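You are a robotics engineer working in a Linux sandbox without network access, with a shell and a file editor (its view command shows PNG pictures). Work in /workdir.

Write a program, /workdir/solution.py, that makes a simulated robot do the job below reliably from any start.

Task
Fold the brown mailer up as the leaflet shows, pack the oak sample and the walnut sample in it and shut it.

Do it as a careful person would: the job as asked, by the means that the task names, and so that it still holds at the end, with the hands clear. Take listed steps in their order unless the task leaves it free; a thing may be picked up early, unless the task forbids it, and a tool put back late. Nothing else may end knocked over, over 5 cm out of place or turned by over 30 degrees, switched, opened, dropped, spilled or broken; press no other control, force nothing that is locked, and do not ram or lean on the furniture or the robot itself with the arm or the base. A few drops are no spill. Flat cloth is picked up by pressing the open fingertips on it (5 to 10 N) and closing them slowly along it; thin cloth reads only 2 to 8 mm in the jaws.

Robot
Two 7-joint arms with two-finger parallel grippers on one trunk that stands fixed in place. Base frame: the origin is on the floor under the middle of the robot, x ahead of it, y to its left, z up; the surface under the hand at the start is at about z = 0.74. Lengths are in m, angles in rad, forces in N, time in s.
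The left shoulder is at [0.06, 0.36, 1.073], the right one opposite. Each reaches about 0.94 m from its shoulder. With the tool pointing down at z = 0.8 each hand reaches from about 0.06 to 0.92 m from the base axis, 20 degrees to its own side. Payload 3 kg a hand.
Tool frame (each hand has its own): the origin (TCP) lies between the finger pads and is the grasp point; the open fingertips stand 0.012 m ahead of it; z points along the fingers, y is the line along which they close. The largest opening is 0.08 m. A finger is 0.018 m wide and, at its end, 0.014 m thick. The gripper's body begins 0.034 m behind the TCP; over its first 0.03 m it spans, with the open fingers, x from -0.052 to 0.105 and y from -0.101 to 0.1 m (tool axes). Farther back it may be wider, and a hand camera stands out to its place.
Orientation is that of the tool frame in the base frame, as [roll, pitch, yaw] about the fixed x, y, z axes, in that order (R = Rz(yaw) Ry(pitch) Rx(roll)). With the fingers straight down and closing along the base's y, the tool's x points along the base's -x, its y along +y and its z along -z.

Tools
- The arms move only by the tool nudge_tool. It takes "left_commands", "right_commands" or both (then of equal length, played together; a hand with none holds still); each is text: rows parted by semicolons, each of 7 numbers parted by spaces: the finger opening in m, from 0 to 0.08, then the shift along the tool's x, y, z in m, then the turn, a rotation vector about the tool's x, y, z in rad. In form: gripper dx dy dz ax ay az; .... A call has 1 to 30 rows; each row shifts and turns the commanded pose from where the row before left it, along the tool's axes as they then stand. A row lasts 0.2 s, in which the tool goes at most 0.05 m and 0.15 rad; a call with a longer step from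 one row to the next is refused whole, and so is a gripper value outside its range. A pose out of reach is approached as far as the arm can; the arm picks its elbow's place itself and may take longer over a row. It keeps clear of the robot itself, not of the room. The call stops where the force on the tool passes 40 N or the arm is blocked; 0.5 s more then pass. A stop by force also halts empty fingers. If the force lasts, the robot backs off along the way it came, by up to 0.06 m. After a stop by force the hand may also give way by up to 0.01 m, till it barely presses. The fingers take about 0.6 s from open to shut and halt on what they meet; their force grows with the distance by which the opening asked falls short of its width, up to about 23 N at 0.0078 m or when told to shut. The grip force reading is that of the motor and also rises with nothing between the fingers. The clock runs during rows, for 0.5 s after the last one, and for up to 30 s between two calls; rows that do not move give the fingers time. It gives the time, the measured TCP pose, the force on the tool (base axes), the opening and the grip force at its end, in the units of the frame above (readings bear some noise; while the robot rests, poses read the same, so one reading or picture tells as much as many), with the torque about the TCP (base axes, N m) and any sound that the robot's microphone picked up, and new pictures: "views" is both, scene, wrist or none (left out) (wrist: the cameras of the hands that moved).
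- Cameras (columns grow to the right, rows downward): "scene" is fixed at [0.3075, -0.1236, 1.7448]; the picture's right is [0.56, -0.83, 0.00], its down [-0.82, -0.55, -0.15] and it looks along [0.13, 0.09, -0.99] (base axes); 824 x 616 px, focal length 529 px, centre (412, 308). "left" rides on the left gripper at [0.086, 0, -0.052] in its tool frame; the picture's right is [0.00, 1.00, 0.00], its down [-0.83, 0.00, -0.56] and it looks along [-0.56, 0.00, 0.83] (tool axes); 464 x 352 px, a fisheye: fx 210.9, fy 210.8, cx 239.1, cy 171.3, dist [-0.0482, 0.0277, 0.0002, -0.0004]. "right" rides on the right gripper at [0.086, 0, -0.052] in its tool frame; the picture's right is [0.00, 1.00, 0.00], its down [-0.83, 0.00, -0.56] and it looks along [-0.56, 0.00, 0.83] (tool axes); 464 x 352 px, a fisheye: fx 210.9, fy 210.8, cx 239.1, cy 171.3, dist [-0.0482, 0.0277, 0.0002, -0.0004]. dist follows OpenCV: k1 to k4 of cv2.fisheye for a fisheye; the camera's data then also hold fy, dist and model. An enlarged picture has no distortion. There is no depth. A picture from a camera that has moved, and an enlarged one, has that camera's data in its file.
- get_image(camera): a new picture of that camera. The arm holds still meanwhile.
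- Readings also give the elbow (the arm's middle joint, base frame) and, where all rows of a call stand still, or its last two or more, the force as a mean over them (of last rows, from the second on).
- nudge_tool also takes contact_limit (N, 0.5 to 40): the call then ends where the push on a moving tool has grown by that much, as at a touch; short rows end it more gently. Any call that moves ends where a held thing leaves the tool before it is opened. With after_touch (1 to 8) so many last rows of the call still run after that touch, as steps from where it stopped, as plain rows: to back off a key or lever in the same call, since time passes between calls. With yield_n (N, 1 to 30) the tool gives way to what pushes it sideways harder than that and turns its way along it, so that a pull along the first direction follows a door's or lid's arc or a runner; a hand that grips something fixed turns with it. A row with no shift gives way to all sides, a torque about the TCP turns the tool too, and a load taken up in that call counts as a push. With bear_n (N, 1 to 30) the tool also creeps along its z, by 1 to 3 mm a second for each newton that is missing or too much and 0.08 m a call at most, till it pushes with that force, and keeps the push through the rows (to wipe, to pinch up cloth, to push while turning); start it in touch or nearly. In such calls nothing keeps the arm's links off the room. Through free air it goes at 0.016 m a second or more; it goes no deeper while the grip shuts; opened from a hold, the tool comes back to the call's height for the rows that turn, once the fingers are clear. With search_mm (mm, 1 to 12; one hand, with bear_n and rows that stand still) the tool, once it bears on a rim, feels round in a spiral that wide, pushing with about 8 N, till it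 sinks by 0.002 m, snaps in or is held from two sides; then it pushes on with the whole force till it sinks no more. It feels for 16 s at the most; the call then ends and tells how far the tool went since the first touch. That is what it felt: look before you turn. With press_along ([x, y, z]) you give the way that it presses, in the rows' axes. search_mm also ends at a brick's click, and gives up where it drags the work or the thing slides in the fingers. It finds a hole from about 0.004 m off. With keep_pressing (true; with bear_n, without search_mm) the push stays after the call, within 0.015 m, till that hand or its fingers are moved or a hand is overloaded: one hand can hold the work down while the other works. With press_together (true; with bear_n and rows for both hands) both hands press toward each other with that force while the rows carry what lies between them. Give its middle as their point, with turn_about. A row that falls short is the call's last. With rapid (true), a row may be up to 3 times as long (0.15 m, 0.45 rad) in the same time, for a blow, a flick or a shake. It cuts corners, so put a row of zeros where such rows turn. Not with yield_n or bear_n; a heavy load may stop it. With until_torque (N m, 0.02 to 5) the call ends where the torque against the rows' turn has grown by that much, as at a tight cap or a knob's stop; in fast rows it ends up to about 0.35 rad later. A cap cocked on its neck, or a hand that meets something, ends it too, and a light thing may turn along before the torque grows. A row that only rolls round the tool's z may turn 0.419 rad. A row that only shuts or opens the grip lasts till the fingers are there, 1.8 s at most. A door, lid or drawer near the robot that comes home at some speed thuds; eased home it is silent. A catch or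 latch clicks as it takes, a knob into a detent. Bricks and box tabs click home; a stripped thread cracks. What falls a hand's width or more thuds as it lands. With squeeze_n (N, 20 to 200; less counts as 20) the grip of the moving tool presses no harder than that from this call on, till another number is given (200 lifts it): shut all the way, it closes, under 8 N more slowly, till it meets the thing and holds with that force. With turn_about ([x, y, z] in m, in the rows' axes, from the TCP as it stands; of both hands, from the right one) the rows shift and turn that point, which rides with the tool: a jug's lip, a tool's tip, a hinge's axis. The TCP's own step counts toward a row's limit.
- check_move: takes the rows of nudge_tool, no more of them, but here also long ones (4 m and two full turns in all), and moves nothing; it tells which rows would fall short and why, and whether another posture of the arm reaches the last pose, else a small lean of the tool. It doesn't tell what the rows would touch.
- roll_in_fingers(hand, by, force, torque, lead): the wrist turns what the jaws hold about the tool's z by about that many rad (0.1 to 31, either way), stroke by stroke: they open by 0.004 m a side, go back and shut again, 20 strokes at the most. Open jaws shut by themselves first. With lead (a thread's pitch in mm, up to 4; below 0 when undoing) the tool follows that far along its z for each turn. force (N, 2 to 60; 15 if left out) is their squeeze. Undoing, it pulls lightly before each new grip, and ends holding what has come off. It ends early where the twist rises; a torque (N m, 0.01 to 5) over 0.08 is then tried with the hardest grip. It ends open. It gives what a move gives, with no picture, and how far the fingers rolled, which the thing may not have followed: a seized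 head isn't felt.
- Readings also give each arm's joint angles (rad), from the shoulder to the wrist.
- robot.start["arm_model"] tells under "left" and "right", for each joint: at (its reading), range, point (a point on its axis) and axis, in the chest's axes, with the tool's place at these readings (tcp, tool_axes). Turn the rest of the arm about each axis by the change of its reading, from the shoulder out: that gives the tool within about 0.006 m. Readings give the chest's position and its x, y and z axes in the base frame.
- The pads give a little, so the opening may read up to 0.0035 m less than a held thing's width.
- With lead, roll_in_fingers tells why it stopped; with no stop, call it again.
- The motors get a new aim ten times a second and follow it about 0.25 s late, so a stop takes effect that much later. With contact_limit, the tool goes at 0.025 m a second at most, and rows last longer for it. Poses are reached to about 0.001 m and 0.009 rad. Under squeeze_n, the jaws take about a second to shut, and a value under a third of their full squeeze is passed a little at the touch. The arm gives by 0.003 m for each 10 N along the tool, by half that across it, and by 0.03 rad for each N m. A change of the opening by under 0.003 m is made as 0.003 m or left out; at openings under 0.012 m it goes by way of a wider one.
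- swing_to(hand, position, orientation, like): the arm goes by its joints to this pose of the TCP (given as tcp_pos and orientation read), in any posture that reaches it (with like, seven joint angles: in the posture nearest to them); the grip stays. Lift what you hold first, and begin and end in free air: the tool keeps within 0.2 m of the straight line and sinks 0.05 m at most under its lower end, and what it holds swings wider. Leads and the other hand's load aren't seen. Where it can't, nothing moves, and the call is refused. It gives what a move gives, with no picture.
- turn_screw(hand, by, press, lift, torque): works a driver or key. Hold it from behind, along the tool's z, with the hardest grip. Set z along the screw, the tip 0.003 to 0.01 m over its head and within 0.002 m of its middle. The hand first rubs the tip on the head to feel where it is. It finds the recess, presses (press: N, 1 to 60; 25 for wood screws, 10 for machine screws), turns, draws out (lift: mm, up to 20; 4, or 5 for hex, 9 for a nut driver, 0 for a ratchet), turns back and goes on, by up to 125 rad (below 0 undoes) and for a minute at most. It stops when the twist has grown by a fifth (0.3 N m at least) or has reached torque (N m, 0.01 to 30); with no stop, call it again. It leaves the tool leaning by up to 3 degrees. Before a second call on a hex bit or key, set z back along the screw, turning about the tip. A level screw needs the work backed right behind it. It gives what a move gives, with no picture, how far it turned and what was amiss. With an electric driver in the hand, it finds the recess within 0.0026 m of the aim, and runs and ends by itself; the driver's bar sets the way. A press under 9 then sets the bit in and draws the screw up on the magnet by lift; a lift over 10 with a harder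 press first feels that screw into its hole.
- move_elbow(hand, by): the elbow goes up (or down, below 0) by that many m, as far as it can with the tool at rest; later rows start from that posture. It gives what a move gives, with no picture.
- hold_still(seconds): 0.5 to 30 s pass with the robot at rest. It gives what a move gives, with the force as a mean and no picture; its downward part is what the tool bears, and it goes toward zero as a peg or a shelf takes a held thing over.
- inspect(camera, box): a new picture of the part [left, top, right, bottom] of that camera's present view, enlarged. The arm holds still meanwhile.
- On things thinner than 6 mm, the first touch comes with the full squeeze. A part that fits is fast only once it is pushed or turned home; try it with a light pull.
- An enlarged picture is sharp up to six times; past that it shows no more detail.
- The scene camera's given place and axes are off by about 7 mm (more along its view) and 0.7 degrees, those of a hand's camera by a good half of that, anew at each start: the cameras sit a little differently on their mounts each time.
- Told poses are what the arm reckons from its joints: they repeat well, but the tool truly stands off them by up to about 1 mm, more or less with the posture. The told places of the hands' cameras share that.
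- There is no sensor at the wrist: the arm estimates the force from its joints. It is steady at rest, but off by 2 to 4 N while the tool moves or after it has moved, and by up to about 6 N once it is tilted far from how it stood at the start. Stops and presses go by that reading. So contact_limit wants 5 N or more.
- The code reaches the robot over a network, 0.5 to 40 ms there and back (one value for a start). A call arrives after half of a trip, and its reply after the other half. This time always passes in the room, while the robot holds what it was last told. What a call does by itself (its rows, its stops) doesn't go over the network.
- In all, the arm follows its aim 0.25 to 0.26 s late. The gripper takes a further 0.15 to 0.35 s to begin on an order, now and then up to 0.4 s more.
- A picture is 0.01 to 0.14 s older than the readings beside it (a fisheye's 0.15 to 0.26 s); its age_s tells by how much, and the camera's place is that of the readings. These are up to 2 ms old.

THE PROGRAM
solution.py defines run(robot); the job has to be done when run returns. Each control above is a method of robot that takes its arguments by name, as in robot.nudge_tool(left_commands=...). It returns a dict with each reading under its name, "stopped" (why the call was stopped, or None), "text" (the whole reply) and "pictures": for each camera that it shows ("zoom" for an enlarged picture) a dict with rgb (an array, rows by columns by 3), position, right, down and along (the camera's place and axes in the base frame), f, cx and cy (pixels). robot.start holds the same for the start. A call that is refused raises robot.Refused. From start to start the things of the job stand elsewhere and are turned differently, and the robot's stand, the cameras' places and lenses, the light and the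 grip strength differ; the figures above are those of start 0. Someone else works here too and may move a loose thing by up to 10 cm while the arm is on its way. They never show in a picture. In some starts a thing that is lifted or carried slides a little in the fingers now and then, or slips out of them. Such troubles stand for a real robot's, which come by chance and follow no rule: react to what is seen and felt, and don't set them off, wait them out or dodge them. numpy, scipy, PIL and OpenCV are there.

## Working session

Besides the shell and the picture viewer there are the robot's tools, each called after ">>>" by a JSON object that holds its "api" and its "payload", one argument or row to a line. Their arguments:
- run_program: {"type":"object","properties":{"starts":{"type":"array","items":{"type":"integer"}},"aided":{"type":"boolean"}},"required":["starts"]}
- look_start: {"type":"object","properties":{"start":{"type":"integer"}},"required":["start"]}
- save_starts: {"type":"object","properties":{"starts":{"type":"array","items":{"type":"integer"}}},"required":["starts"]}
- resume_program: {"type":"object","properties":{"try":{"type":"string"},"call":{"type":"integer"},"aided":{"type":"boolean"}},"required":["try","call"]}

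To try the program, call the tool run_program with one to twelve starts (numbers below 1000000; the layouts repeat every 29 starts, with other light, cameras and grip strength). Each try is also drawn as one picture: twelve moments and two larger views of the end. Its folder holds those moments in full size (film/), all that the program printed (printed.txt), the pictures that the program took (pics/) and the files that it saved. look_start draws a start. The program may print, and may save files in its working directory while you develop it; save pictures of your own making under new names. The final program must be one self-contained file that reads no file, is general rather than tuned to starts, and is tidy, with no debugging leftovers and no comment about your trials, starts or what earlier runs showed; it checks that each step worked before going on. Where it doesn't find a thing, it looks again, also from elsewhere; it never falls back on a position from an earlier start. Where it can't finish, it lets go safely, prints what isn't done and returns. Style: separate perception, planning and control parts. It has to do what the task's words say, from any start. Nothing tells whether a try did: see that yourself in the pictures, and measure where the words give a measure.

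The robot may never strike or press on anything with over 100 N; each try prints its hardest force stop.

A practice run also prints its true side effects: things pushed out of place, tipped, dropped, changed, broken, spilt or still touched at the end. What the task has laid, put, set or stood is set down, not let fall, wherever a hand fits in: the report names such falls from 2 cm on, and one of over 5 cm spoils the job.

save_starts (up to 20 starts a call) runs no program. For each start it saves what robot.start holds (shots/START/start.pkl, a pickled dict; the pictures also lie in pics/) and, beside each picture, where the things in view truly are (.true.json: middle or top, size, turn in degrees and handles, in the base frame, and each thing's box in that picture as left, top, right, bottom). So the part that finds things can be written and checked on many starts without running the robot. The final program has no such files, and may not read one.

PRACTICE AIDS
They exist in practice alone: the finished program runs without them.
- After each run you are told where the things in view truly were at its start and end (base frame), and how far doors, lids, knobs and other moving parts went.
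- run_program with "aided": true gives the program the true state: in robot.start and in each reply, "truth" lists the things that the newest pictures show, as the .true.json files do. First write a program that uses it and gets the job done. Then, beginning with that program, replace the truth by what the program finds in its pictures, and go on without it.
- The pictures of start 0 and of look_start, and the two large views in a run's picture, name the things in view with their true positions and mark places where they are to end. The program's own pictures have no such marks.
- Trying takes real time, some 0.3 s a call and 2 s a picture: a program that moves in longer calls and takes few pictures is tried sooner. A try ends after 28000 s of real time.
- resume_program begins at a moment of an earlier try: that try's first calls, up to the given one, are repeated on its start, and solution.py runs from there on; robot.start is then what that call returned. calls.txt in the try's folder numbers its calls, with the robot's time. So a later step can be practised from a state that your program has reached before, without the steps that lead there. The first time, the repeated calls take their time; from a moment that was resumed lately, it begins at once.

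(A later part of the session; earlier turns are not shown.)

View /tmp/d.png

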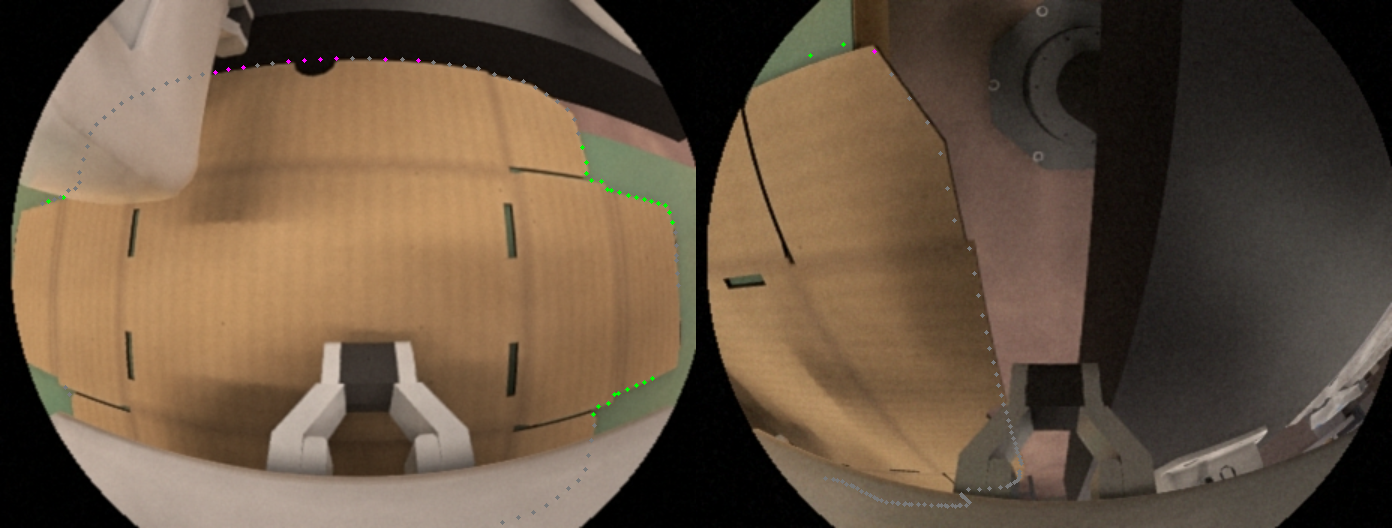

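```bash
cd /workdir && wc -l src/*.py && ls dev && ls runs | tail -20 && cat src/p0*.py src/p1*.py
```

```text
  267 src/p0_geometry.py
  253 src/p1_perception.py
   18 src/p2_hinges.py
   81 src/p2b_scene.py
  251 src/p3_paths.py
  267 src/p4_places.py
  228 src/p5_control.py
  522 src/p6_job.py
 1887 total
__pycache__
arm.py
build.py
dry.py
ed.py
fake.py
final.py
geo.py
harness.py
hin.py
lay.py
lib.py
lk.py
load.py
maps.py
mont.py
plan.py
planchk.py
rect.py
routes.py
stages.py
sup.py
trk.py
078_start0
079_start0
080_start0
081_start0
082_start11
083_start11
084_start11
085_start11
086_start11
087_start11
088_start11
089_start11
090_start11
091_start11
092_start12
092_start19
092_start25
092_start3
093_start19
094_start19
"""Fold a one-piece mailer, pack two wood samples in it and shut it.

Lengths are in mm and angles in degrees, except in what is said to the robot.
The mailer's frame has its origin on the bench under the middle of the base panel;
u points to the right, v toward the lid and z up.
"""
from functools import partial
from typing import NamedTuple

import cv2
import numpy as np
from scipy.spatial.transform import Rotation

HANDS = ("left", "right")
X, Y, Z = np.eye(3)
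TIP = 12                                    # the fingertips stand so far ahead of the TCP
FINGER_X, FINGER_Y = 9, 14                  # half a fingertip's width, and its thickness
SHOULDERS = np.array([(60, 360), (60, -360)])
EASY_REACH, FAR_REACH = 760, 785            # of an upright hand, from its shoulder


class Trouble(Exception):
    """A step did not work."""


# ======================================================================================
# Geometry
# ======================================================================================

def vec(*values):
    return np.array(values, float)


def unit(v):
    return v / np.maximum(np.linalg.norm(v, axis=-1, keepdims=True), 1e-9)


def dot(a, b):
    return (a * b).sum(-1)


def sin(angle):
    return np.sin(np.radians(angle))


def cos(angle):
    return np.cos(np.radians(angle))


def wrap(angle, period=360):
    return (angle + period / 2) % period - period / 2


def heading(azimuth):
    return vec(cos(azimuth), sin(azimuth), 0)


def rotation(axis, angle):
    x, y, z = axis
    cross = np.array([[0, -z, y], [z, 0, -x], [-y, x, 0]])
    return np.eye(3) + sin(angle) * cross + (1 - cos(angle)) * cross @ cross


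def turn_between(a, b):
    """The rotation vector (rad, in a's axes) that takes the axes a to the axes b."""
    return Rotation.from_matrix(a.T @ b).as_rotvec()


def span(first, last, step):
    """Even steps of at most the given size, both ends included."""
    return np.linspace(first, last, int(np.ceil(abs(last - first) / step)) + 1)


def lattice(*axes):
    return np.stack(np.meshgrid(*axes, indexing="ij"), -1).astype(float)


class Way(NamedTuple):
    """A hand's pose: the point between the fingertips, the tool's axes and the jaws' gap."""
    tip: np.ndarray
    axes: np.ndarray
    gap: float

    def shifted(self, u=0, v=0, z=0):
        return self._replace(tip=self.tip + (u, v, z))

    def up(self, z):
        return self.shifted(z=z)

    def back(self, distance):
        return self._replace(tip=self.tip - distance * self.axes[:, 2])

    def grip(self, gap):
        return self._replace(gap=gap)

    def on_side(self, side):
        """The pose itself for side 1, its mirror image about u = 0 for side -1."""
        mirror = vec(side, 1, 1)
        return Way(self.tip * mirror, mirror[:, None] * self.axes * (1, side, 1), self.gap)


def hand_pose(reading, hand):
    axes = Rotation.from_euler("xyz", reading[hand + "_orientation"]).as_matrix()
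    tip = np.array(reading[hand + "_tcp_pos"]) * 1000 + TIP * axes[:, 2]
    return Way(tip, axes, float(np.clip(reading[hand + "_gripper_width"] * 1000, 0, 80)))


class Frame(NamedTuple):
    """An upright frame, given in the robot's base frame."""
    origin: np.ndarray
    yaw: float

    @property
    def axes(self):
        return rotation(Z, self.yaw)

    def point(self, local):
        return self.origin + np.asarray(local, float) @ self.axes.T

    def local(self, point):
        return (point - self.origin) @ self.axes

    def out(self, way):
        return Way(self.point(way.tip), self.axes @ way.axes, way.gap)

    def into(self, way):
        return Way(self.local(way.tip), self.axes.T @ way.axes, way.gap)

    def distance(self, other):
        return np.linalg.norm(self.origin[:2] - other.origin[:2])


# ======================================================================================
# Models of the mailer and the samples
# ======================================================================================

class Panel(NamedTuple):
    """A convex slab as it lies in the flat, with the crease that joins it to its parent."""
    outline: list
    parent: str = None
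    pivot: tuple = None
    axis: np.ndarray = None


class Shape:
    """Slabs of one thickness, with points along their rims and on their faces."""

    def __init__(self, panels, thickness, spacing):
        self.panels, self.names, self.thickness = panels, list(panels), thickness
        sides = max(len(panel.outline) for panel in panels.values())
        planes, rim, face = [], [], []
        for index, panel in enumerate(panels.values()):
            corners = np.array([(u, v, thickness / 2) for u, v in panel.outline], float)
            edges = np.roll(corners, -1, 0) - corners
            normals = unit(np.cross(edges, Z))
            normals *= np.sign(dot(normals, corners - corners.mean(0)))[:, None]
            bounds = np.c_[normals, dot(normals, corners)]
            planes.append([*np.resize(bounds, (sides, 4)), (0, 0, 1, thickness), (0, 0, -1, 0)])
            for corner, edge, normal in zip(corners, edges, normals):
                count = max(1, round(np.linalg.norm(edge) / spacing))
                rim += [(index, *corner + edge * (i + .5) / count, *normal) for i in range(count)]
            low, high = corners.min(0) + 4, corners.max(0) - 4
            grid = lattice(*(span(low[i], high[i], 2 * spacing) for i in (0, 1)), [thickness / 2])
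            face += [(index, *p) for p in grid.reshape(-1, 3) if (normals @ p - bounds[:, 3]).max() < -2]
        rim, face = np.array(rim), np.array(face)
        self.planes = np.array(planes)
        self.rim_panel, self.rim, self.rim_normal = rim[:, 0].astype(int), rim[:, 1:4], rim[:, 4:]
        self.face_panel, self.face = face[:, 0].astype(int), face[:, 1:]

    def carried_by(self, hinge):
        """Which panels turn with this hinge."""
        carried = {}
        for name, panel in self.panels.items():
            carried[name] = name == hinge or carried.get(panel.parent, False)
        return np.array(list(carried.values()))


class Thing:
    """A shape at a place, with its creases at given angles (0 where none is given)."""

    def __init__(self, shape, frame, angles=()):
        self.shape, self.frame, self.angles = shape, frame, dict(angles)
        axes, origins = {None: frame.axes}, {None: frame.origin}
        for name, panel in shape.panels.items():
            axes[name], origins[name] = axes[panel.parent], origins[panel.parent]
            if self.angles.get(name):
                turn, pivot = rotation(panel.axis, self.angles[name]), vec(*panel.pivot, shape.thickness / 2)
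                origins[name] = origins[name] + axes[name] @ (pivot - turn @ pivot)
                axes[name] = axes[name] @ turn
        self.axes = np.array([axes[name] for name in shape.names])
        self.origins = np.array([origins[name] for name in shape.names])

    def at(self, frame):
        return Thing(self.shape, frame, self.angles)

    def folded(self, angles):
        return Thing(self.shape, self.frame, {**self.angles, **angles})

    def angle(self, hinge):
        return self.angles.get(hinge, 0)

    def turned(self, panels, vectors):
        return np.einsum("nij,nj->ni", self.axes[panels], vectors)

    def placed(self, panels, points):
        return self.turned(panels, points) + self.origins[panels]

    def rim(self):
        return self.placed(self.shape.rim_panel, self.shape.rim)

    def face(self):
        return self.placed(self.shape.face_panel, self.shape.face)

    def hinge(self, name):
        """A point on the crease and its direction."""
        index, panel = self.shape.names.index(name), self.shape.panels[name]
        pivot = vec(*panel.pivot, self.shape.thickness / 2)
        return self.axes[index] @ pivot + self.origins[index], self.axes[index] @ panel.axis

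    def first_hit(self, eye, points):
        """Where each line of sight first meets the thing: 1 at its point, infinity if nowhere."""
        normals = np.einsum("kij,kmj->kmi", self.axes, self.shape.planes[..., :3])
        height = self.shape.planes[..., 3] + dot(normals, (self.origins - eye)[:, None])
        rate = np.einsum("kmi,ni->nkm", normals, points - eye, optimize=True) + 1e-9
        crossing = height / rate
        enter = np.where(rate < 0, crossing, 0).max(-1)
        leave = np.where(rate > 0, crossing, np.inf).min(-1)
        return np.where(enter < leave, enter, np.inf).min(-1)


def rectangle(us, vs):
    return [(us[0], vs[0]), (us[1], vs[0]), (us[1], vs[1]), (us[0], vs[1])]


def mailer_panels():
    def flipped(outline, u, v=1):
        return [(a * u, b * v) for a, b in outline]

    ear = [(89.8, 114.5), (116.3, 112.7), (141.6, 98.3), (141.6, 63), (138, 58.7), (89.8, 58.5)]
    wing = [(82, 119), (89.7, 120.7), (96, 123), (106.8, 130.6), (116, 140), (133, 165.4), (133, 201.3), (82, 220)]
    tuck = [(77, 227.1), (77, 257), (75.6, 267), (71, 274), (63.5, 279), (55, 281)]
    inner = [(161.1, 53.2), (161.1, -53.2), (218.8, -50.3), (218.8, 50.3)]
    tab = [(218.8, 17.5), (222, 20.5), (222, 38), (218.8, 41)]
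    panels = {
        "base": Panel(rectangle((-93.3, 93.3), (-56.5, 56.5))),
        "front wall": Panel(rectangle((-89.7, 89.7), (-116.8, -56.5)), "base", (0, -56.5), -X),
        "back wall": Panel(rectangle((-89.7, 89.7), (56.5, 117.5)), "base", (0, 56.5), X),
        "lid": Panel(rectangle((-82.4, 82.4), (117.5, 227.1)), "back wall", (0, 117.5), X),
        "tuck flap": Panel(tuck + flipped(tuck, -1)[::-1], "lid", (0, 227.1), X),
    }
    for side, word in ((-1, "left"), (1, "right")):
        for name, outline, parent, crease in (
                ("front ear", flipped(ear, 1, -1), "front wall", 89.8),
                ("back ear", ear, "back wall", 89.8),
                ("wing", wing, "lid", 82),
                ("outer wall", rectangle((93.3, 154.3), (-57.6, 57.6)), "base", 93.3),
                ("wall top", rectangle((154.3, 161.1), (-53.5, 53.5)), f"{word} outer wall", 154.3),
                ("inner wall", inner, f"{word} wall top", 161.1),
                ("back tab", tab, f"{word} inner wall", 218.8),
                ("front tab", flipped(tab, 1, -1), f"{word} inner wall", 218.8)):
            panels[f"{word} {name}"] = Panel(flipped(outline, side), parent, (crease * side, 0), -Y * side)
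    return panels


CARD = 3
MAILER = Shape(mailer_panels(), CARD, 8)
SAMPLE = Shape({"block": Panel(rectangle((-47.5, 47.5), (-25, 25)))}, 17, 4)


# ======================================================================================
# Perception
# ======================================================================================

BENCH_HEIGHT = 740                                 # until the fingertips have felt it
CELL = 5
MAP_X, MAP_Y = np.arange(100, 1100, CELL), np.arange(-620, 720, CELL)
WARM_EDGE = .19                                    # half way from the bench's tint to the card's
CAMERA_PLACE = vec(86, 0, -52 - TIP)               # in the tool's axes, from the fingertips
PAD_THICKNESS, PAD_END = 8.2, -3.1                 # of a finger's dark pad, as the camera sees it


def chroma(rgb):
    return np.log(rgb[..., ::2] / rgb[..., 1:2])


class Camera:
    """What is learnt about one hand camera: how it sees the bench, and how it sits on its mount.

    The shift and the tilt (a rotation vector, about the fingertips) are in the tool's axes.
    """

    def __init__(self):
        self.shift, self.tilt, self.tint = np.zeros(3), np.zeros(3), None

    def learn_tint(self, tints):
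        """The bench's tint is the commonest greenish one."""
        counts, reds, blues = np.histogram2d(*tints.reshape(-1, 2).T, bins=60, range=((-.45, .15), (-.55, .05)))
        reds, blues = reds[:-1] + .005, blues[:-1] + .005
        greenish = reds[:, None] + blues < -.14
        i, j = np.unravel_index(cv2.GaussianBlur(counts * greenish, (0, 0), 2.5).argmax(), counts.shape)
        self.tint = vec(reds[i], blues[j])


class View:
    """One picture of a hand camera."""

    def __init__(self, picture, camera, hand):
        self.picture, self.camera, self.hand = picture, camera, hand
        self.image = cv2.GaussianBlur(np.asarray(picture["rgb"], np.float32), (0, 0), .6) + 4
        if camera.tint is None:
            camera.learn_tint(chroma(self.image))

    @property
    def tilt(self):
        return Rotation.from_rotvec(self.hand.axes @ self.camera.tilt).as_matrix()

    @property
    def eye(self):
        return self.hand.tip + self.tilt @ self.hand.axes @ (CAMERA_PLACE + self.camera.shift)

    def behind_gripper(self, points):
        eye, sight = (self.eye - self.hand.tip) @ self.hand.axes, (points - self.eye) @ self.hand.axes
        crossing = eye + sight * (eye[0] - FINGER_X) / np.maximum(-sight[..., :1], 1e-3)
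        across, back, half = abs(crossing[..., 1]), -crossing[..., 2], self.hand.gap / 2
        finger = (back > -3) & (across > .8 * half - 3) & (across < half + FINGER_Y + 3 + np.clip(back - 13, 0, 14))
        return finger | (back > 40)

    def pixels(self, points):
        """The fisheye's columns and rows of these points; far outside for points out of its field."""
        p = self.picture
        rays = (points - self.eye) @ self.tilt @ np.c_[p["right"], p["down"], p["along"]]
        radius = np.hypot(rays[..., 0], rays[..., 1]) + 1e-9
        angle = np.arctan2(radius, rays[..., 2])
        bent = angle * np.polyval([*p["dist"][::-1], 1], angle ** 2)
        pixels = rays[..., :2] * (bent / radius)[..., None] * (p["f"], p["fy"]) + (p["cx"], p["cy"])
        return np.where((angle < 1.04)[..., None], pixels, -100)

    def rgb(self, points):
        """The colour at each point; not a number outside the picture."""
        pixels = self.pixels(points).astype(np.float32)
        flat = pixels.reshape(len(pixels), -1, 2) if pixels.size else np.zeros((1, 1, 2), np.float32)
        found = cv2.remap(self.image, flat, None, cv2.INTER_LINEAR, borderValue=(np.nan,) * 3)
        return np.resize(found, (*pixels.shape[:-1], 3))

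    def colours(self, points):
        """Warmth and paleness against the bench, and brightness."""
        rgb = self.rgb(points)
        return np.stack([*np.moveaxis(chroma(rgb) - self.camera.tint, -1, 0), np.log(rgb[..., 1])])

    def classes(self, points):
        """Where the bench is seen, and where card or wood."""
        warm, pale, _ = np.where(self.behind_gripper(points), np.nan, self.colours(points))
        return (warm > -.2) & (warm < .13) & (abs(pale) < .11), (warm > .24) & (pale < .1)


def learn_shift(views):
    """Find how one camera is shifted on its mount, from where it sees the edges of its own open jaws' pads."""
    camera, half = views[0].camera, views[0].hand.gap / 2
    spots = np.array([(FINGER_X, side * (half + y), z) for side in (-1, 1) for y, z in ((PAD_THICKNESS, -10), (4, PAD_END))])
    outward = unit(np.cross([-Z, -Y, Z, -Y], spots - CAMERA_PLACE))
    outward *= np.sign(dot(outward, np.array([-Y, Z, Y, Z])))[:, None]
    offsets = np.arange(-8, 8.01, .1)
    lines = spots[:, None] + offsets[:, None] * outward[:, None]
    for _ in range(4):
        light = np.sqrt([view.rgb(view.hand.tip + lines @ view.hand.axes.T)[..., 1] for view in views])
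        rise = light[..., 10:] - light[..., :-10]
        misses = np.median(offsets[5:-5][np.nan_to_num(rise).argmax(-1)], 0)
        camera.shift = camera.shift - np.linalg.lstsq(outward, misses, rcond=None)[0]
    if np.linalg.norm(camera.shift) > 15:
        camera.shift = np.zeros(3)
        raise Trouble("a camera does not see its jaws")


def map_points(z):
    return lattice(MAP_X, MAP_Y, [z])[:, :, 0]


def map_cells(points):
    cells = np.rint((points[..., :2] - (MAP_X[0], MAP_Y[0])) / CELL).astype(int)
    return cells[..., 0].clip(0, len(MAP_X) - 1), cells[..., 1].clip(0, len(MAP_Y) - 1)


def carve(views, z):
    """A map at the height z: -1 where some view sees the bench, else 1 where one sees card or wood."""
    bench, brown = np.any([view.classes(map_points(z)) for view in views], 0)
    return np.where(bench, -1, brown).astype(np.float32)


def bare_bench(views, z):
    """A map of where the bench shows, to the camera that looks most steeply down on each cell."""
    points = map_points(z)
    steepness = [unit(view.eye - points)[..., 2] * np.isfinite(view.rgb(points)[..., 0]) * ~view.behind_gripper(points)
                 for view in views]
    return np.choose(np.argmax(steepness, 0), [view.classes(points)[0] for view in views])


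def footprint(thing, margin=0):
    """The map cells under a thing."""
    mask = np.zeros((len(MAP_X), len(MAP_Y)), np.uint8)
    rim = np.stack(map_cells(thing.rim())[::-1], -1).astype(np.int32)
    for index in range(len(thing.shape.names)):
        cv2.fillConvexPoly(mask, cv2.convexHull(rim[thing.shape.rim_panel == index]), 1)
    return cv2.distanceTransform(1 - mask, cv2.DIST_L2, 5) * CELL <= margin


def search(thing, views, taken=(), yaws=range(0, 360, 5)):
    """Try the thing all over the bench, away from the taken things. Gives the best place and its score."""
    z = thing.frame.origin[2]
    middle = Frame(vec(MAP_X.mean(), MAP_Y.mean(), z), 0)
    model = thing.at(middle)
    body = middle.local(model.face())
    ring = middle.local(map_points(z)[footprint(model, 25) & ~footprint(model, 10)])
    body, ring = body[::1 + len(body) // 200], ring[::1 + len(ring) // 200]
    levels = np.rint(body[:, 2] / 15) * 15
    maps = {level: carve(views, z + level) for level in {0, *levels}}
    free = ~np.any([footprint(other, 15) for other in taken] + [np.zeros_like(maps[0], bool)], 0)
    reach = int(np.linalg.norm(ring, axis=1).max() / CELL) + 2
    maps = {level: np.pad(found * free, reach) for level, found in maps.items()}
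    probes = [(p, level, 1 / len(body)) for p, level in zip(body, levels)] + [(p, 0, -1 / len(ring)) for p in ring]
    best = (-np.inf,)
    for yaw in yaws:
        score, axes = np.zeros(free.shape, np.float32), rotation(Z, yaw)
        for point, level, weight in probes:
            i, j = np.rint((axes @ point)[:2] / CELL).astype(int) + reach
            score += weight * maps[level][i:i + free.shape[0], j:j + free.shape[1]]
        i, j = np.unravel_index(score.argmax(), score.shape)
        best = max(best, (score[i, j] / 2, MAP_X[i], MAP_Y[j], yaw))
    return thing.at(Frame(vec(best[1], best[2], z), best[3])), best[0]


def contour(thing, view, chosen=slice(None)):
    """The panels' rims as the camera sees them: panel, point, and a step outward of a pixel or more."""
    shape = thing.shape
    panels = shape.rim_panel[chosen]
    points, outward = thing.placed(panels, shape.rim[chosen]), thing.turned(panels, shape.rim_normal[chosen])
    sight, normal = points - view.eye, thing.axes[panels, :, 2]
    face = -normal * np.sign(dot(sight, outward) * dot(sight, normal))[:, None]
    step = unit(np.cross(np.cross(normal, outward), sight))
    size = np.hypot(np.linalg.norm(sight, axis=1) / view.picture["f"], .7)
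    step *= (np.sign(dot(step, outward + face)) * size)[:, None]
    return panels, points + face * shape.thickness / 2, step


def silhouette(thing, view):
    """The part of the contour that has nothing of the thing behind it or in front."""
    panels, points, step = contour(thing, view)
    for distance in (3, .6):
        clear = np.isinf(thing.first_hit(view.eye, points + distance * step))
        panels, points, step = panels[clear], points[clear], step[clear]
    return panels, points, step


def find_edges(view, points, step, reach):
    """How many steps outward card or wood ends and the bench begins; not a number where it does not."""
    offsets = np.arange(-reach - 3, reach + 3.1, .5)
    line = points[:, None] + offsets[:, None] * step[:, None]
    bench, brown = view.classes(line)
    warm = view.colours(line)[0] > WARM_EDGE
    places = np.where(warm[:, 5:-6] & ~warm[:, 6:-5] & brown[:, :-11] & bench[:, 11:], offsets[5:-6], np.inf)
    each = np.arange(len(points))
    nearest = places[each, abs(places).argmin(1)]
    found = np.isfinite(nearest)

    offsets = np.where(found, nearest, 0)[:, None] + np.arange(-2, 3.6, .25)
    rgb = view.rgb(points[:, None] + offsets[..., None] * step[:, None])
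    unlike_bench = np.linalg.norm(rgb - rgb[:, -1:], axis=-1)
    level = unlike_bench - unlike_bench.max(1, keepdims=True) / 2
    last = -2 - (level[:, -2::-1] > 0).argmax(1)
    share = level[each, last] / np.maximum(level[each, last] - level[each, last + 1], 1e-6)
    return np.where(found, offsets[each, last] + .25 * share, np.nan)


def fit(thing, views, hinges=(), calibrate=False):
    """Bring the thing's silhouette onto the edges in the views, by its place and the given hinges.

    With calibrate, the cameras' tilts are fitted too.
    """
    cameras = list({id(view.camera): view.camera for view in views}.values()) if calibrate else []
    spread = np.r_[15, 15, .01, 8, [5] * len(hinges), [.005] * 3 * len(cameras)]
    change = np.r_[np.zeros(4 + len(hinges)), *(camera.tilt for camera in cameras)]
    start = thing
    for reach in (10, 6, 3, 2):
        rows, misses = [], []
        for view in views:
            panels, points, step = silhouette(thing, view)
            miss = find_edges(view, points, step, reach)
            gain = step / dot(step, step)[:, None]
            columns = [gain, np.radians(np.cross(points - thing.frame.origin, gain)[:, 2])]
            for hinge in hinges:
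                pivot, axis = thing.hinge(hinge)
                columns.append(np.radians(np.cross(points - pivot, gain) @ axis) * thing.shape.carried_by(hinge)[panels])
            for camera in cameras:
                columns.append(np.cross(gain, points - view.hand.tip) @ view.hand.axes * (camera is view.camera))
            rows.append(np.column_stack(columns)[np.isfinite(miss)])
            misses.append(miss[np.isfinite(miss)])
        rows, misses, delta = np.vstack(rows), np.concatenate(misses), np.zeros(len(change))
        for scale in (.5, .35, .25, .25):
            weights = 1 / (1 + ((misses - rows @ delta) / (scale * reach)) ** 2)
            normal = rows.T * weights @ rows + np.diag(spread ** -2.)
            delta = np.linalg.solve(normal, rows.T @ (weights * misses) - change / spread ** 2)
        change = change + delta
        frame = Frame(start.frame.origin + change[:3], start.frame.yaw + change[3])
        thing = start.at(frame).folded({h: start.angle(h) + a for h, a in zip(hinges, change[4:])})
        for camera, tilt in zip(cameras, change[4 + len(hinges):].reshape(-1, 3)):
            camera.tilt = tilt
    return thing


def support(thing, views):
    """The share of the silhouette that lies on an edge between brown and bench, where that can be told."""
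    hits = tests = 0
    for view in views:
        _, points, step = silhouette(thing, view)
        inside, outside = points - 4 * step, points + 4 * step
        (bare, brown), (bench, brown_too) = view.classes(inside), view.classes(outside)
        alike = np.linalg.norm(view.colours(inside)[:2] - view.colours(outside)[:2], axis=0) < .12
        found = np.isfinite(find_edges(view, points, step, 2))
        hits += found.sum()
        tests += (found | bare | (brown & (bench | (brown_too & alike)))).sum()
    return hits / (tests + 10)
```

```bash
cd /workdir && cat src/p2*.py src/p3*.py
```

```text
def evidence(thing, view, panels):
    """How well these panels agree with the view: their rims should show as edges, their faces not as bench."""
    shape = thing.shape
    _, points, step = contour(thing, view, panels[shape.rim_panel])
    seen = (thing.first_hit(view.eye, points + step) > .97) & ~view.behind_gripper(points)
    warm, _, light = view.colours(points[seen, None] + np.arange(-3, 2.1)[:, None] * step[seen, None])
    contrast = np.hypot(2 * (warm[:, 2:] - warm[:, :-2]), light[:, 2:] - light[:, :-2]) @ np.array([.1, .3, .4, .2])
    on_bench = view.classes(thing.face()[panels[shape.face_panel]])[0]
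    return np.nansum(np.minimum(contrast / .2, 1) - .45) - 1.5 * on_bench.sum()


def read_hinge(thing, views, hinge, angles):
    """The thing with this hinge at the one of the angles that agrees best with the views."""
    panels = thing.shape.carried_by(hinge)
    return max((thing.folded({hinge: angle}) for angle in angles),
               key=lambda guess: sum(evidence(guess, view, panels) for view in views))


def follow(thing, views, calibrate=False):
    """The thing as it is seen near its known place and shape; None if it is not there."""
    walls = () if thing.angle("right inner wall") > 60 else ("front wall", "back wall")
    loose = [hinge for hinge in (*walls, "lid", "tuck flap") if thing.angle(hinge)]
    if thing.angle("back wall") > 30:
        hinge = "back wall" if walls else "lid"
        thing = read_hinge(thing, views, hinge, thing.angle(hinge) + span(-12, 12, 2))
    found = fit(thing, views, loose, calibrate)
    return found if support(found, views) > .58 else None


def find(thing, views, taken=(), **options):
    """The thing as it is seen anywhere but on the taken things; None if it is nowhere."""
    taken = list(taken)
    for _ in range(4):
        guess, score = search(thing, views, taken, **options)
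        found = follow(guess, views) if score > .35 else None
        if found or score <= .35:
            return found
        taken.append(guess)
    return None


class Scene:
    """What is known of the mailer and of the samples that still lie on the bench."""

    def __init__(self, robot):
        self.robot = robot
        self.cameras = {hand: Camera() for hand in HANDS}
        self.mailer = Thing(MAILER, Frame(BENCH_HEIGHT * Z, 0))
        self.samples = []

    @property
    def height(self):
        return self.mailer.frame.origin[2]

    def set_height(self, z):
        frame = self.mailer.frame
        self.mailer = self.mailer.at(Frame(vec(*frame.origin[:2], z), frame.yaw))

    def look(self, hands=HANDS):
        reading = self.robot.hold_still(seconds=.5)
        return [View(self.robot.get_image(camera=hand)["pictures"][hand], self.cameras[hand], hand_pose(reading, hand))
                for hand in hands]

    def follow_mailer(self, views, calibrate=False):
        found = follow(self.mailer, views, calibrate)
        self.mailer = found or self.mailer
        return bool(found)

    def find_mailer(self, views, doubtful):
        """Find the mailer near its known place or anywhere else, and read the doubtful hinges."""
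        known = self.mailer
        self.read(views, *doubtful)
        found = follow(self.mailer, views) or find(self.mailer, views) or (doubtful and find(known, views))
        self.mailer = found or known
        if found:
            self.read(views, *doubtful)
        return bool(found)

    def find_samples(self, views, count):
        self.samples, model = [], Thing(SAMPLE, Frame(self.height * Z, 0))
        for _ in range(count):
            found = find(model, views, [self.mailer, *self.samples], yaws=range(0, 180, 10))
            if not found:
                return False
            self.samples.append(found)
        return True

    def expect(self, angles):
        self.mailer = self.mailer.folded(angles)

    def read(self, views, *hinges):
        for hinge in hinges:
            self.mailer = read_hinge(self.mailer, views, hinge, np.arange(0, 110, 2))

    def lacking(self, folds):
        """The hinges that stand under their least angles."""
        return [hinge for hinge, (_, least) in folds.items() if self.mailer.angle(hinge) < least]


# ======================================================================================
# Planning: the hands' poses for each fold, in the mailer's frame, for a worker on the right
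# ======================================================================================

MID = CARD / 2
LID_HINGE = vec(0, 57.5, 62.5)
LID, TUCK = 109.6, 53.9                     # their lengths


def ramp(x, xs, ys):
    return float(np.interp(x, xs, ys))


def leaning(angle, toward, camera):
    """The axes of a hand that leans toward one azimuth, with its camera on the side of another."""
    upright = np.c_[heading(camera), heading(camera - 90), -Z]
    return rotation(heading(toward + 90), angle) @ upright


def by_corner(point, axes, x=0, y=0, gap=0):
    """The pose that puts the spot (x, y) of the fingertips' end on the point."""
    return Way(point - axes[:, 0] * x - axes[:, 1] * y, axes, gap)


def by_back(point, axes, direction, gap=0):
    """The end of the finger's back that looks along the direction is on the point."""
    return by_corner(point, axes, 0, (FINGER_Y + gap / 2) * np.sign(axes[:, 1] @ direction), gap)


def by_lead(point, axes, direction, gap=0):
    """The fingertip corner that stands out farthest along the direction is on the point."""
    x, y, _ = np.sign(direction @ axes)
    return by_corner(point, axes, FINGER_X * x, (FINGER_Y + gap / 2) * y, gap)


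def standing(u, v, axes, gap):
    """The fingertips stand on the flat card."""
    return Way(vec(u, v, by_lead(CARD * Z, axes, -Z, gap).tip[2]), axes, gap)


def chain(hinge, outward, lengths, angles):
    """The end of a row of panels, the last one's direction and the normal of its inner face."""
    slopes = np.cumsum(angles)
    end = hinge + sum(length * (outward * cos(slope) + Z * sin(slope)) for length, slope in zip(lengths, slopes))
    return end, outward * cos(slopes[-1]) + Z * sin(slopes[-1]), Z * cos(slopes[-1]) - outward * sin(slopes[-1])


def past_edge(axes, along, turned):
    """The way in which a fingertip overlaps an edge: along the finger at first, then down the panel's face."""
    share = ramp(turned, (0, 15), (0, 1))
    return (1 - share) * axes[:, 2] - share * along


def lip(hinge, outward, length, angle, preload, lean):
    """A finger's back presses on a free edge and lifts it by friction."""
    end, along, normal = chain(hinge, outward, [length], [angle])
    axes = leaning(lean, -90 * outward[1], 0)
    return by_back(end + MID * normal - preload * along + CARD * axes[:, 2], axes, -outward)


def side_hold(u, v=0, gap=70):
    """The open fingers pin a flat panel on the left."""
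    return standing(-u, v, leaning(20, 180, 180), gap)


def wall_grip(u, z, angle, lean, gap):
    """The jaws stand round the front wall."""
    along = vec(0, -cos(angle), sin(angle))
    return Way(vec(u, -56.5, MID) + (z - MID) * along, rotation(X, 90 - angle) @ leaning(lean, 0, 0), gap)


def nook_pose(corner, camera, clearance):
    """The shut fingertips stand just over the bench, in an inner corner of the flat blank's outline."""
    outward = vec(*np.sign(corner), 0)
    return by_lead(vec(*corner, .7) + clearance * outward, leaning(0, 0, camera), -outward)


def lookout(x, y):
    """A pose in the base frame from which the hand's camera sees the bench."""
    return Way(vec(x, y, 1080), leaning(20, 0, 180), 80)


LOOKOUTS = [(lookout(450, 300), lookout(450, -130)), (lookout(400, 420), lookout(400, -330)),
            (lookout(600, 220), lookout(600, -200))]
CALIBRATION_POSES = [Way(vec(190, -40, 300), leaning(0, 0, -90), 80), Way(vec(190, 0, 190), leaning(15, 180, -30), 80),
                     Way(vec(150, 50, 100), leaning(0, 0, 30), 80)]
BASE_HOLD = standing(-25, 15, leaning(42, 90, -90), 0)
FRONT_HINGE = vec(42, -56.5, MID)


def front_lip(angle, preload):
    return lip(FRONT_HINGE, -Y, 60.3, angle, preload, 10)


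def front_push(angle, preload=5, overlap=0):
    """The finger gets under the front wall's edge and pushes it over."""
    axes = leaning(ramp(angle, (50, 100, 130, 145), (0, 33, 33, 26)), -90, 0)
    end, along, normal = chain(FRONT_HINGE, -Y, [60.3], [angle])
    on_edge = end - preload * along + overlap * axes[:, 2]
    on_face = FRONT_HINGE + ramp(angle, (75, 130), (50, 48)) * along
    share = ramp(angle, (62, 75), (0, 1))
    return by_back((1 - share) * on_edge + share * on_face - MID * normal, axes, Y)


def tuck_lip(angle, preload):
    return lip(vec(25, 227.1, MID), Y, TUCK, angle, preload, 14)


def back_chain(u, angles, length=61 + LID + TUCK):
    """A point on the back wall, lid and tuck flap, so far along them."""
    lengths = np.clip(length - vec(0, 61, 61 + LID), 0, (61, LID, TUCK))
    return chain(vec(u, 56.5, MID), Y, lengths, angles)


def back_hook(angle, preload, overlap=11, gap=36):
    """The outer finger's pad lifts the tuck flap's edge, and the lid and back wall with it."""
    axes = leaning(10, 90, 0)
    end, _, normal = back_chain(0, (angle, ramp(angle, (0, 12, 25), (0, 13, 20)), ramp(angle, (0, 5, 15), (17, 26, 29))))
    return by_corner(end - MID * normal - preload * Y + overlap * axes[:, 2], axes, 0, -gap / 2, gap)


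def back_pinch(angle, gap=0):
    """The jaws hold the tuck flap while the back wall stands at this angle."""
    lid, slope = ramp(angle, (24, 70), (20, 14)), ramp(angle, (24, 60, 110), (80, 90, 104))
    end, along, _ = back_chain(0, (angle, lid, slope - angle - lid))
    return Way(end - 15 * along, leaning(90 - slope, 90, 0), gap)


def back_push(angle, preload=0):
    """The fingertips push from behind, ever nearer to the back wall's crease."""
    angles = angle, ramp(angle, (50, 110, 140, 160), (10, 14, 8, 0)), ramp(angle, (50, 110, 140), (3, 10, 0))
    lean = ramp(angle, (70, 140, 165), (28, 25, 12))
    if angle <= 90:
        end, along, normal = back_chain(15, angles)
        end = end - preload * Y + 20 * past_edge(leaning(lean, 90, -90), along, sum(angles) + lean - 85)
    else:
        end, _, normal = back_chain(15, angles, ramp(angle, (90, 130, 160), (204.5, 94.5, 56.5)))
    axes = rotation(Y, 12) @ leaning(lean, 90, -90)
    return by_corner(end - MID * normal, axes, FINGER_X, ramp(angle, (100, 130), (0, -FINGER_Y * np.sign(axes[2, 1]))))


def back_ear(angle):
    """One open finger turns the back ear in, while the hand turns with it."""
    gap, turn = 72, min(angle, 90)
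    axes = rotation(Z, -turn) @ leaning(ramp(angle, (15, 60, 100, 146), (28, 16, 16, 21)), 0, 0)
    crease = vec(89.8, ramp(angle, (0, 90, 110, 146), (62, 58.5, 59, 62.5)), ramp(angle, (90, 146), (31, 36)))
    touch = crease + ramp(angle, (90, 150), (32, 42)) * heading(-angle) + MID * heading(90 - angle)
    return Way(touch + FINGER_X * heading(-turn) - gap / 2 * heading(90 - turn), axes, gap)


def front_ear(angle):
    axes = rotation(X, ramp(angle, (0, 90, 140), (8, 0, -6))) @ leaning(17, 0, -90)
    radius, x = (ramp(angle, (0, 90), (42, 40)), -1) if angle <= 90 else (ramp(angle, (90, 146), (22, 32)), 1)
    touch = vec(89.8, -58.3, 29) + radius * heading(angle) + MID * heading(angle - 90)
    return by_corner(touch, axes, FINGER_X * x, FINGER_Y)


def lid_nudge(v):
    """The fingers stand behind the upright tuck flap."""
    return Way(vec(40, v, 205), leaning(0, 0, -90), 0)


def side_push(outer, roll, preload, overlap, lean, gap=0, v=-2):
    """A finger's back bears on the side wall's end; roll is the sum of the two creases over the outer wall."""
    end, along, normal = chain(vec(93.3, v, MID), X, (61, 6.8, 57.7), (outer, .6 * roll, .4 * roll))
    axes = leaning(lean, 180, -90)
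    touch = end + ramp(outer + roll, (20, 60), (MID, -MID)) * normal - preload * along
    return by_back(touch + overlap * past_edge(axes, along, outer + roll - lean - 75), axes, -X, gap)


def side_lip(roll, preload):
    return side_push(roll / 10, roll, preload, ramp(roll, (30, 50), (CARD, 6)), 12)


def side_lift(outer):
    return side_push(outer, ramp(outer, (0, 15, 70, 91), (22, 31, 34, 40)), 0, ramp(outer, (45, 70, 91), (12, 22, 19)),
                     ramp(outer, (0, 15, 35, 65, 85), (-15, -28, -28, -10, 0)),
                     ramp(outer, (40, 86), (0, 60)), ramp(outer, (30, 80), (-2, -9)))


def side_roll(roll):
    return side_push(91, roll, 0, ramp(roll, (40, 90), (18, 6)), 0, 60, -9)


def straddle(u, z, gap):
    """One finger is outside the side wall, the other within the box."""
    return Way(vec(u, -9, z), leaning(0, 0, -90), gap)


def lid_axes(angle):
    """The direction of the lid or tuck flap, by its angle from the upright, and its outer normal."""
    return vec(0, -sin(angle), cos(angle)), vec(0, cos(angle), sin(angle))


def wing_push(angle, clearance=0):
    """The front finger folds the wing while the rear one stays behind the lid."""
    along, normal = lid_axes(7)
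    radius = ramp(angle, (110, 150), (41, 37))
    out = radius * cos(angle) + MID * sin(angle) + FINGER_X * sin(20)
    pad = radius * sin(angle) - MID * cos(angle) - ramp(angle, (72, 98), (FINGER_Y, 0)) - clearance
    gap = max(pad + 2.5, 0)
    return Way(LID_HINGE + 58 * along + (82 + out) * X + (gap / 2 - pad) * normal, rotation(X, 7) @ leaning(70, 0, 180), gap)


BACK_STOP = by_lead(vec(-68, 58, 48), leaning(44, 150, 140), -Y, 80)


def on_tuck(lid, tuck, distance):
    """A point of the tuck flap's outer face, so far from its crease."""
    along, normal = lid_axes(lid + tuck)
    return LID_HINGE - 15 * X + LID * lid_axes(lid)[0] + distance * along + MID * normal


def tuck_press(lid, tuck):
    """The shut fingertips bear on the tuck flap's free edge, later on its face."""
    tip = on_tuck(lid, tuck, TUCK) if lid + tuck < 90 else on_tuck(lid, tuck, TUCK - FINGER_Y) - FINGER_Y * Y
    return Way(tip, leaning(0, 0, 0), 0)


def tuck_fork(lid, tuck, lean, gap):
    """The front fingertip rests on the tuck flap, the rear one stands behind the lid."""
    edge = FINGER_Y if lid + tuck - lean < 90 else 0
    return by_corner(on_tuck(lid, tuck, 30 + edge), leaning(lean, -90, 0), 0, gap / 2 + edge, gap)


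def lid_press(lid, gap=66):
    """The rear fingertip rests on the lid."""
    return by_corner(on_tuck(lid, 0, -30), leaning(32, -90, 0), 0, -gap / 2, gap)


GRIP_OFFSET, GRIP_HEIGHT = 24, 6            # a sample is held so far from its middle and its underside
CARRY_HEIGHT = 46


def stretch(points):
    """How far the right arm has to reach out."""
    return np.linalg.norm(points[..., :2] - SHOULDERS[1], axis=-1)


def sample_grip(place, like=None, offset=GRIP_OFFSET):
    """The jaws stand round a sample, toward its nearer end or the same as before. All is in the base frame."""
    usual = np.degrees(np.arctan2(like.axes[1, 0], like.axes[0, 0])) if like else 210
    azimuth = wrap(place.yaw - usual, 180) + usual
    lean = ramp(stretch(place.origin), (FAR_REACH, FAR_REACH + 35), (4, 18))
    return Way(place.origin + offset * heading(azimuth) + GRIP_HEIGHT * Z, leaning(lean, azimuth, azimuth), 68)


def sample_carry(u, v, z, gap=0):
    return Way(vec(u, v, z), leaning(4, -90, -90), gap)
```

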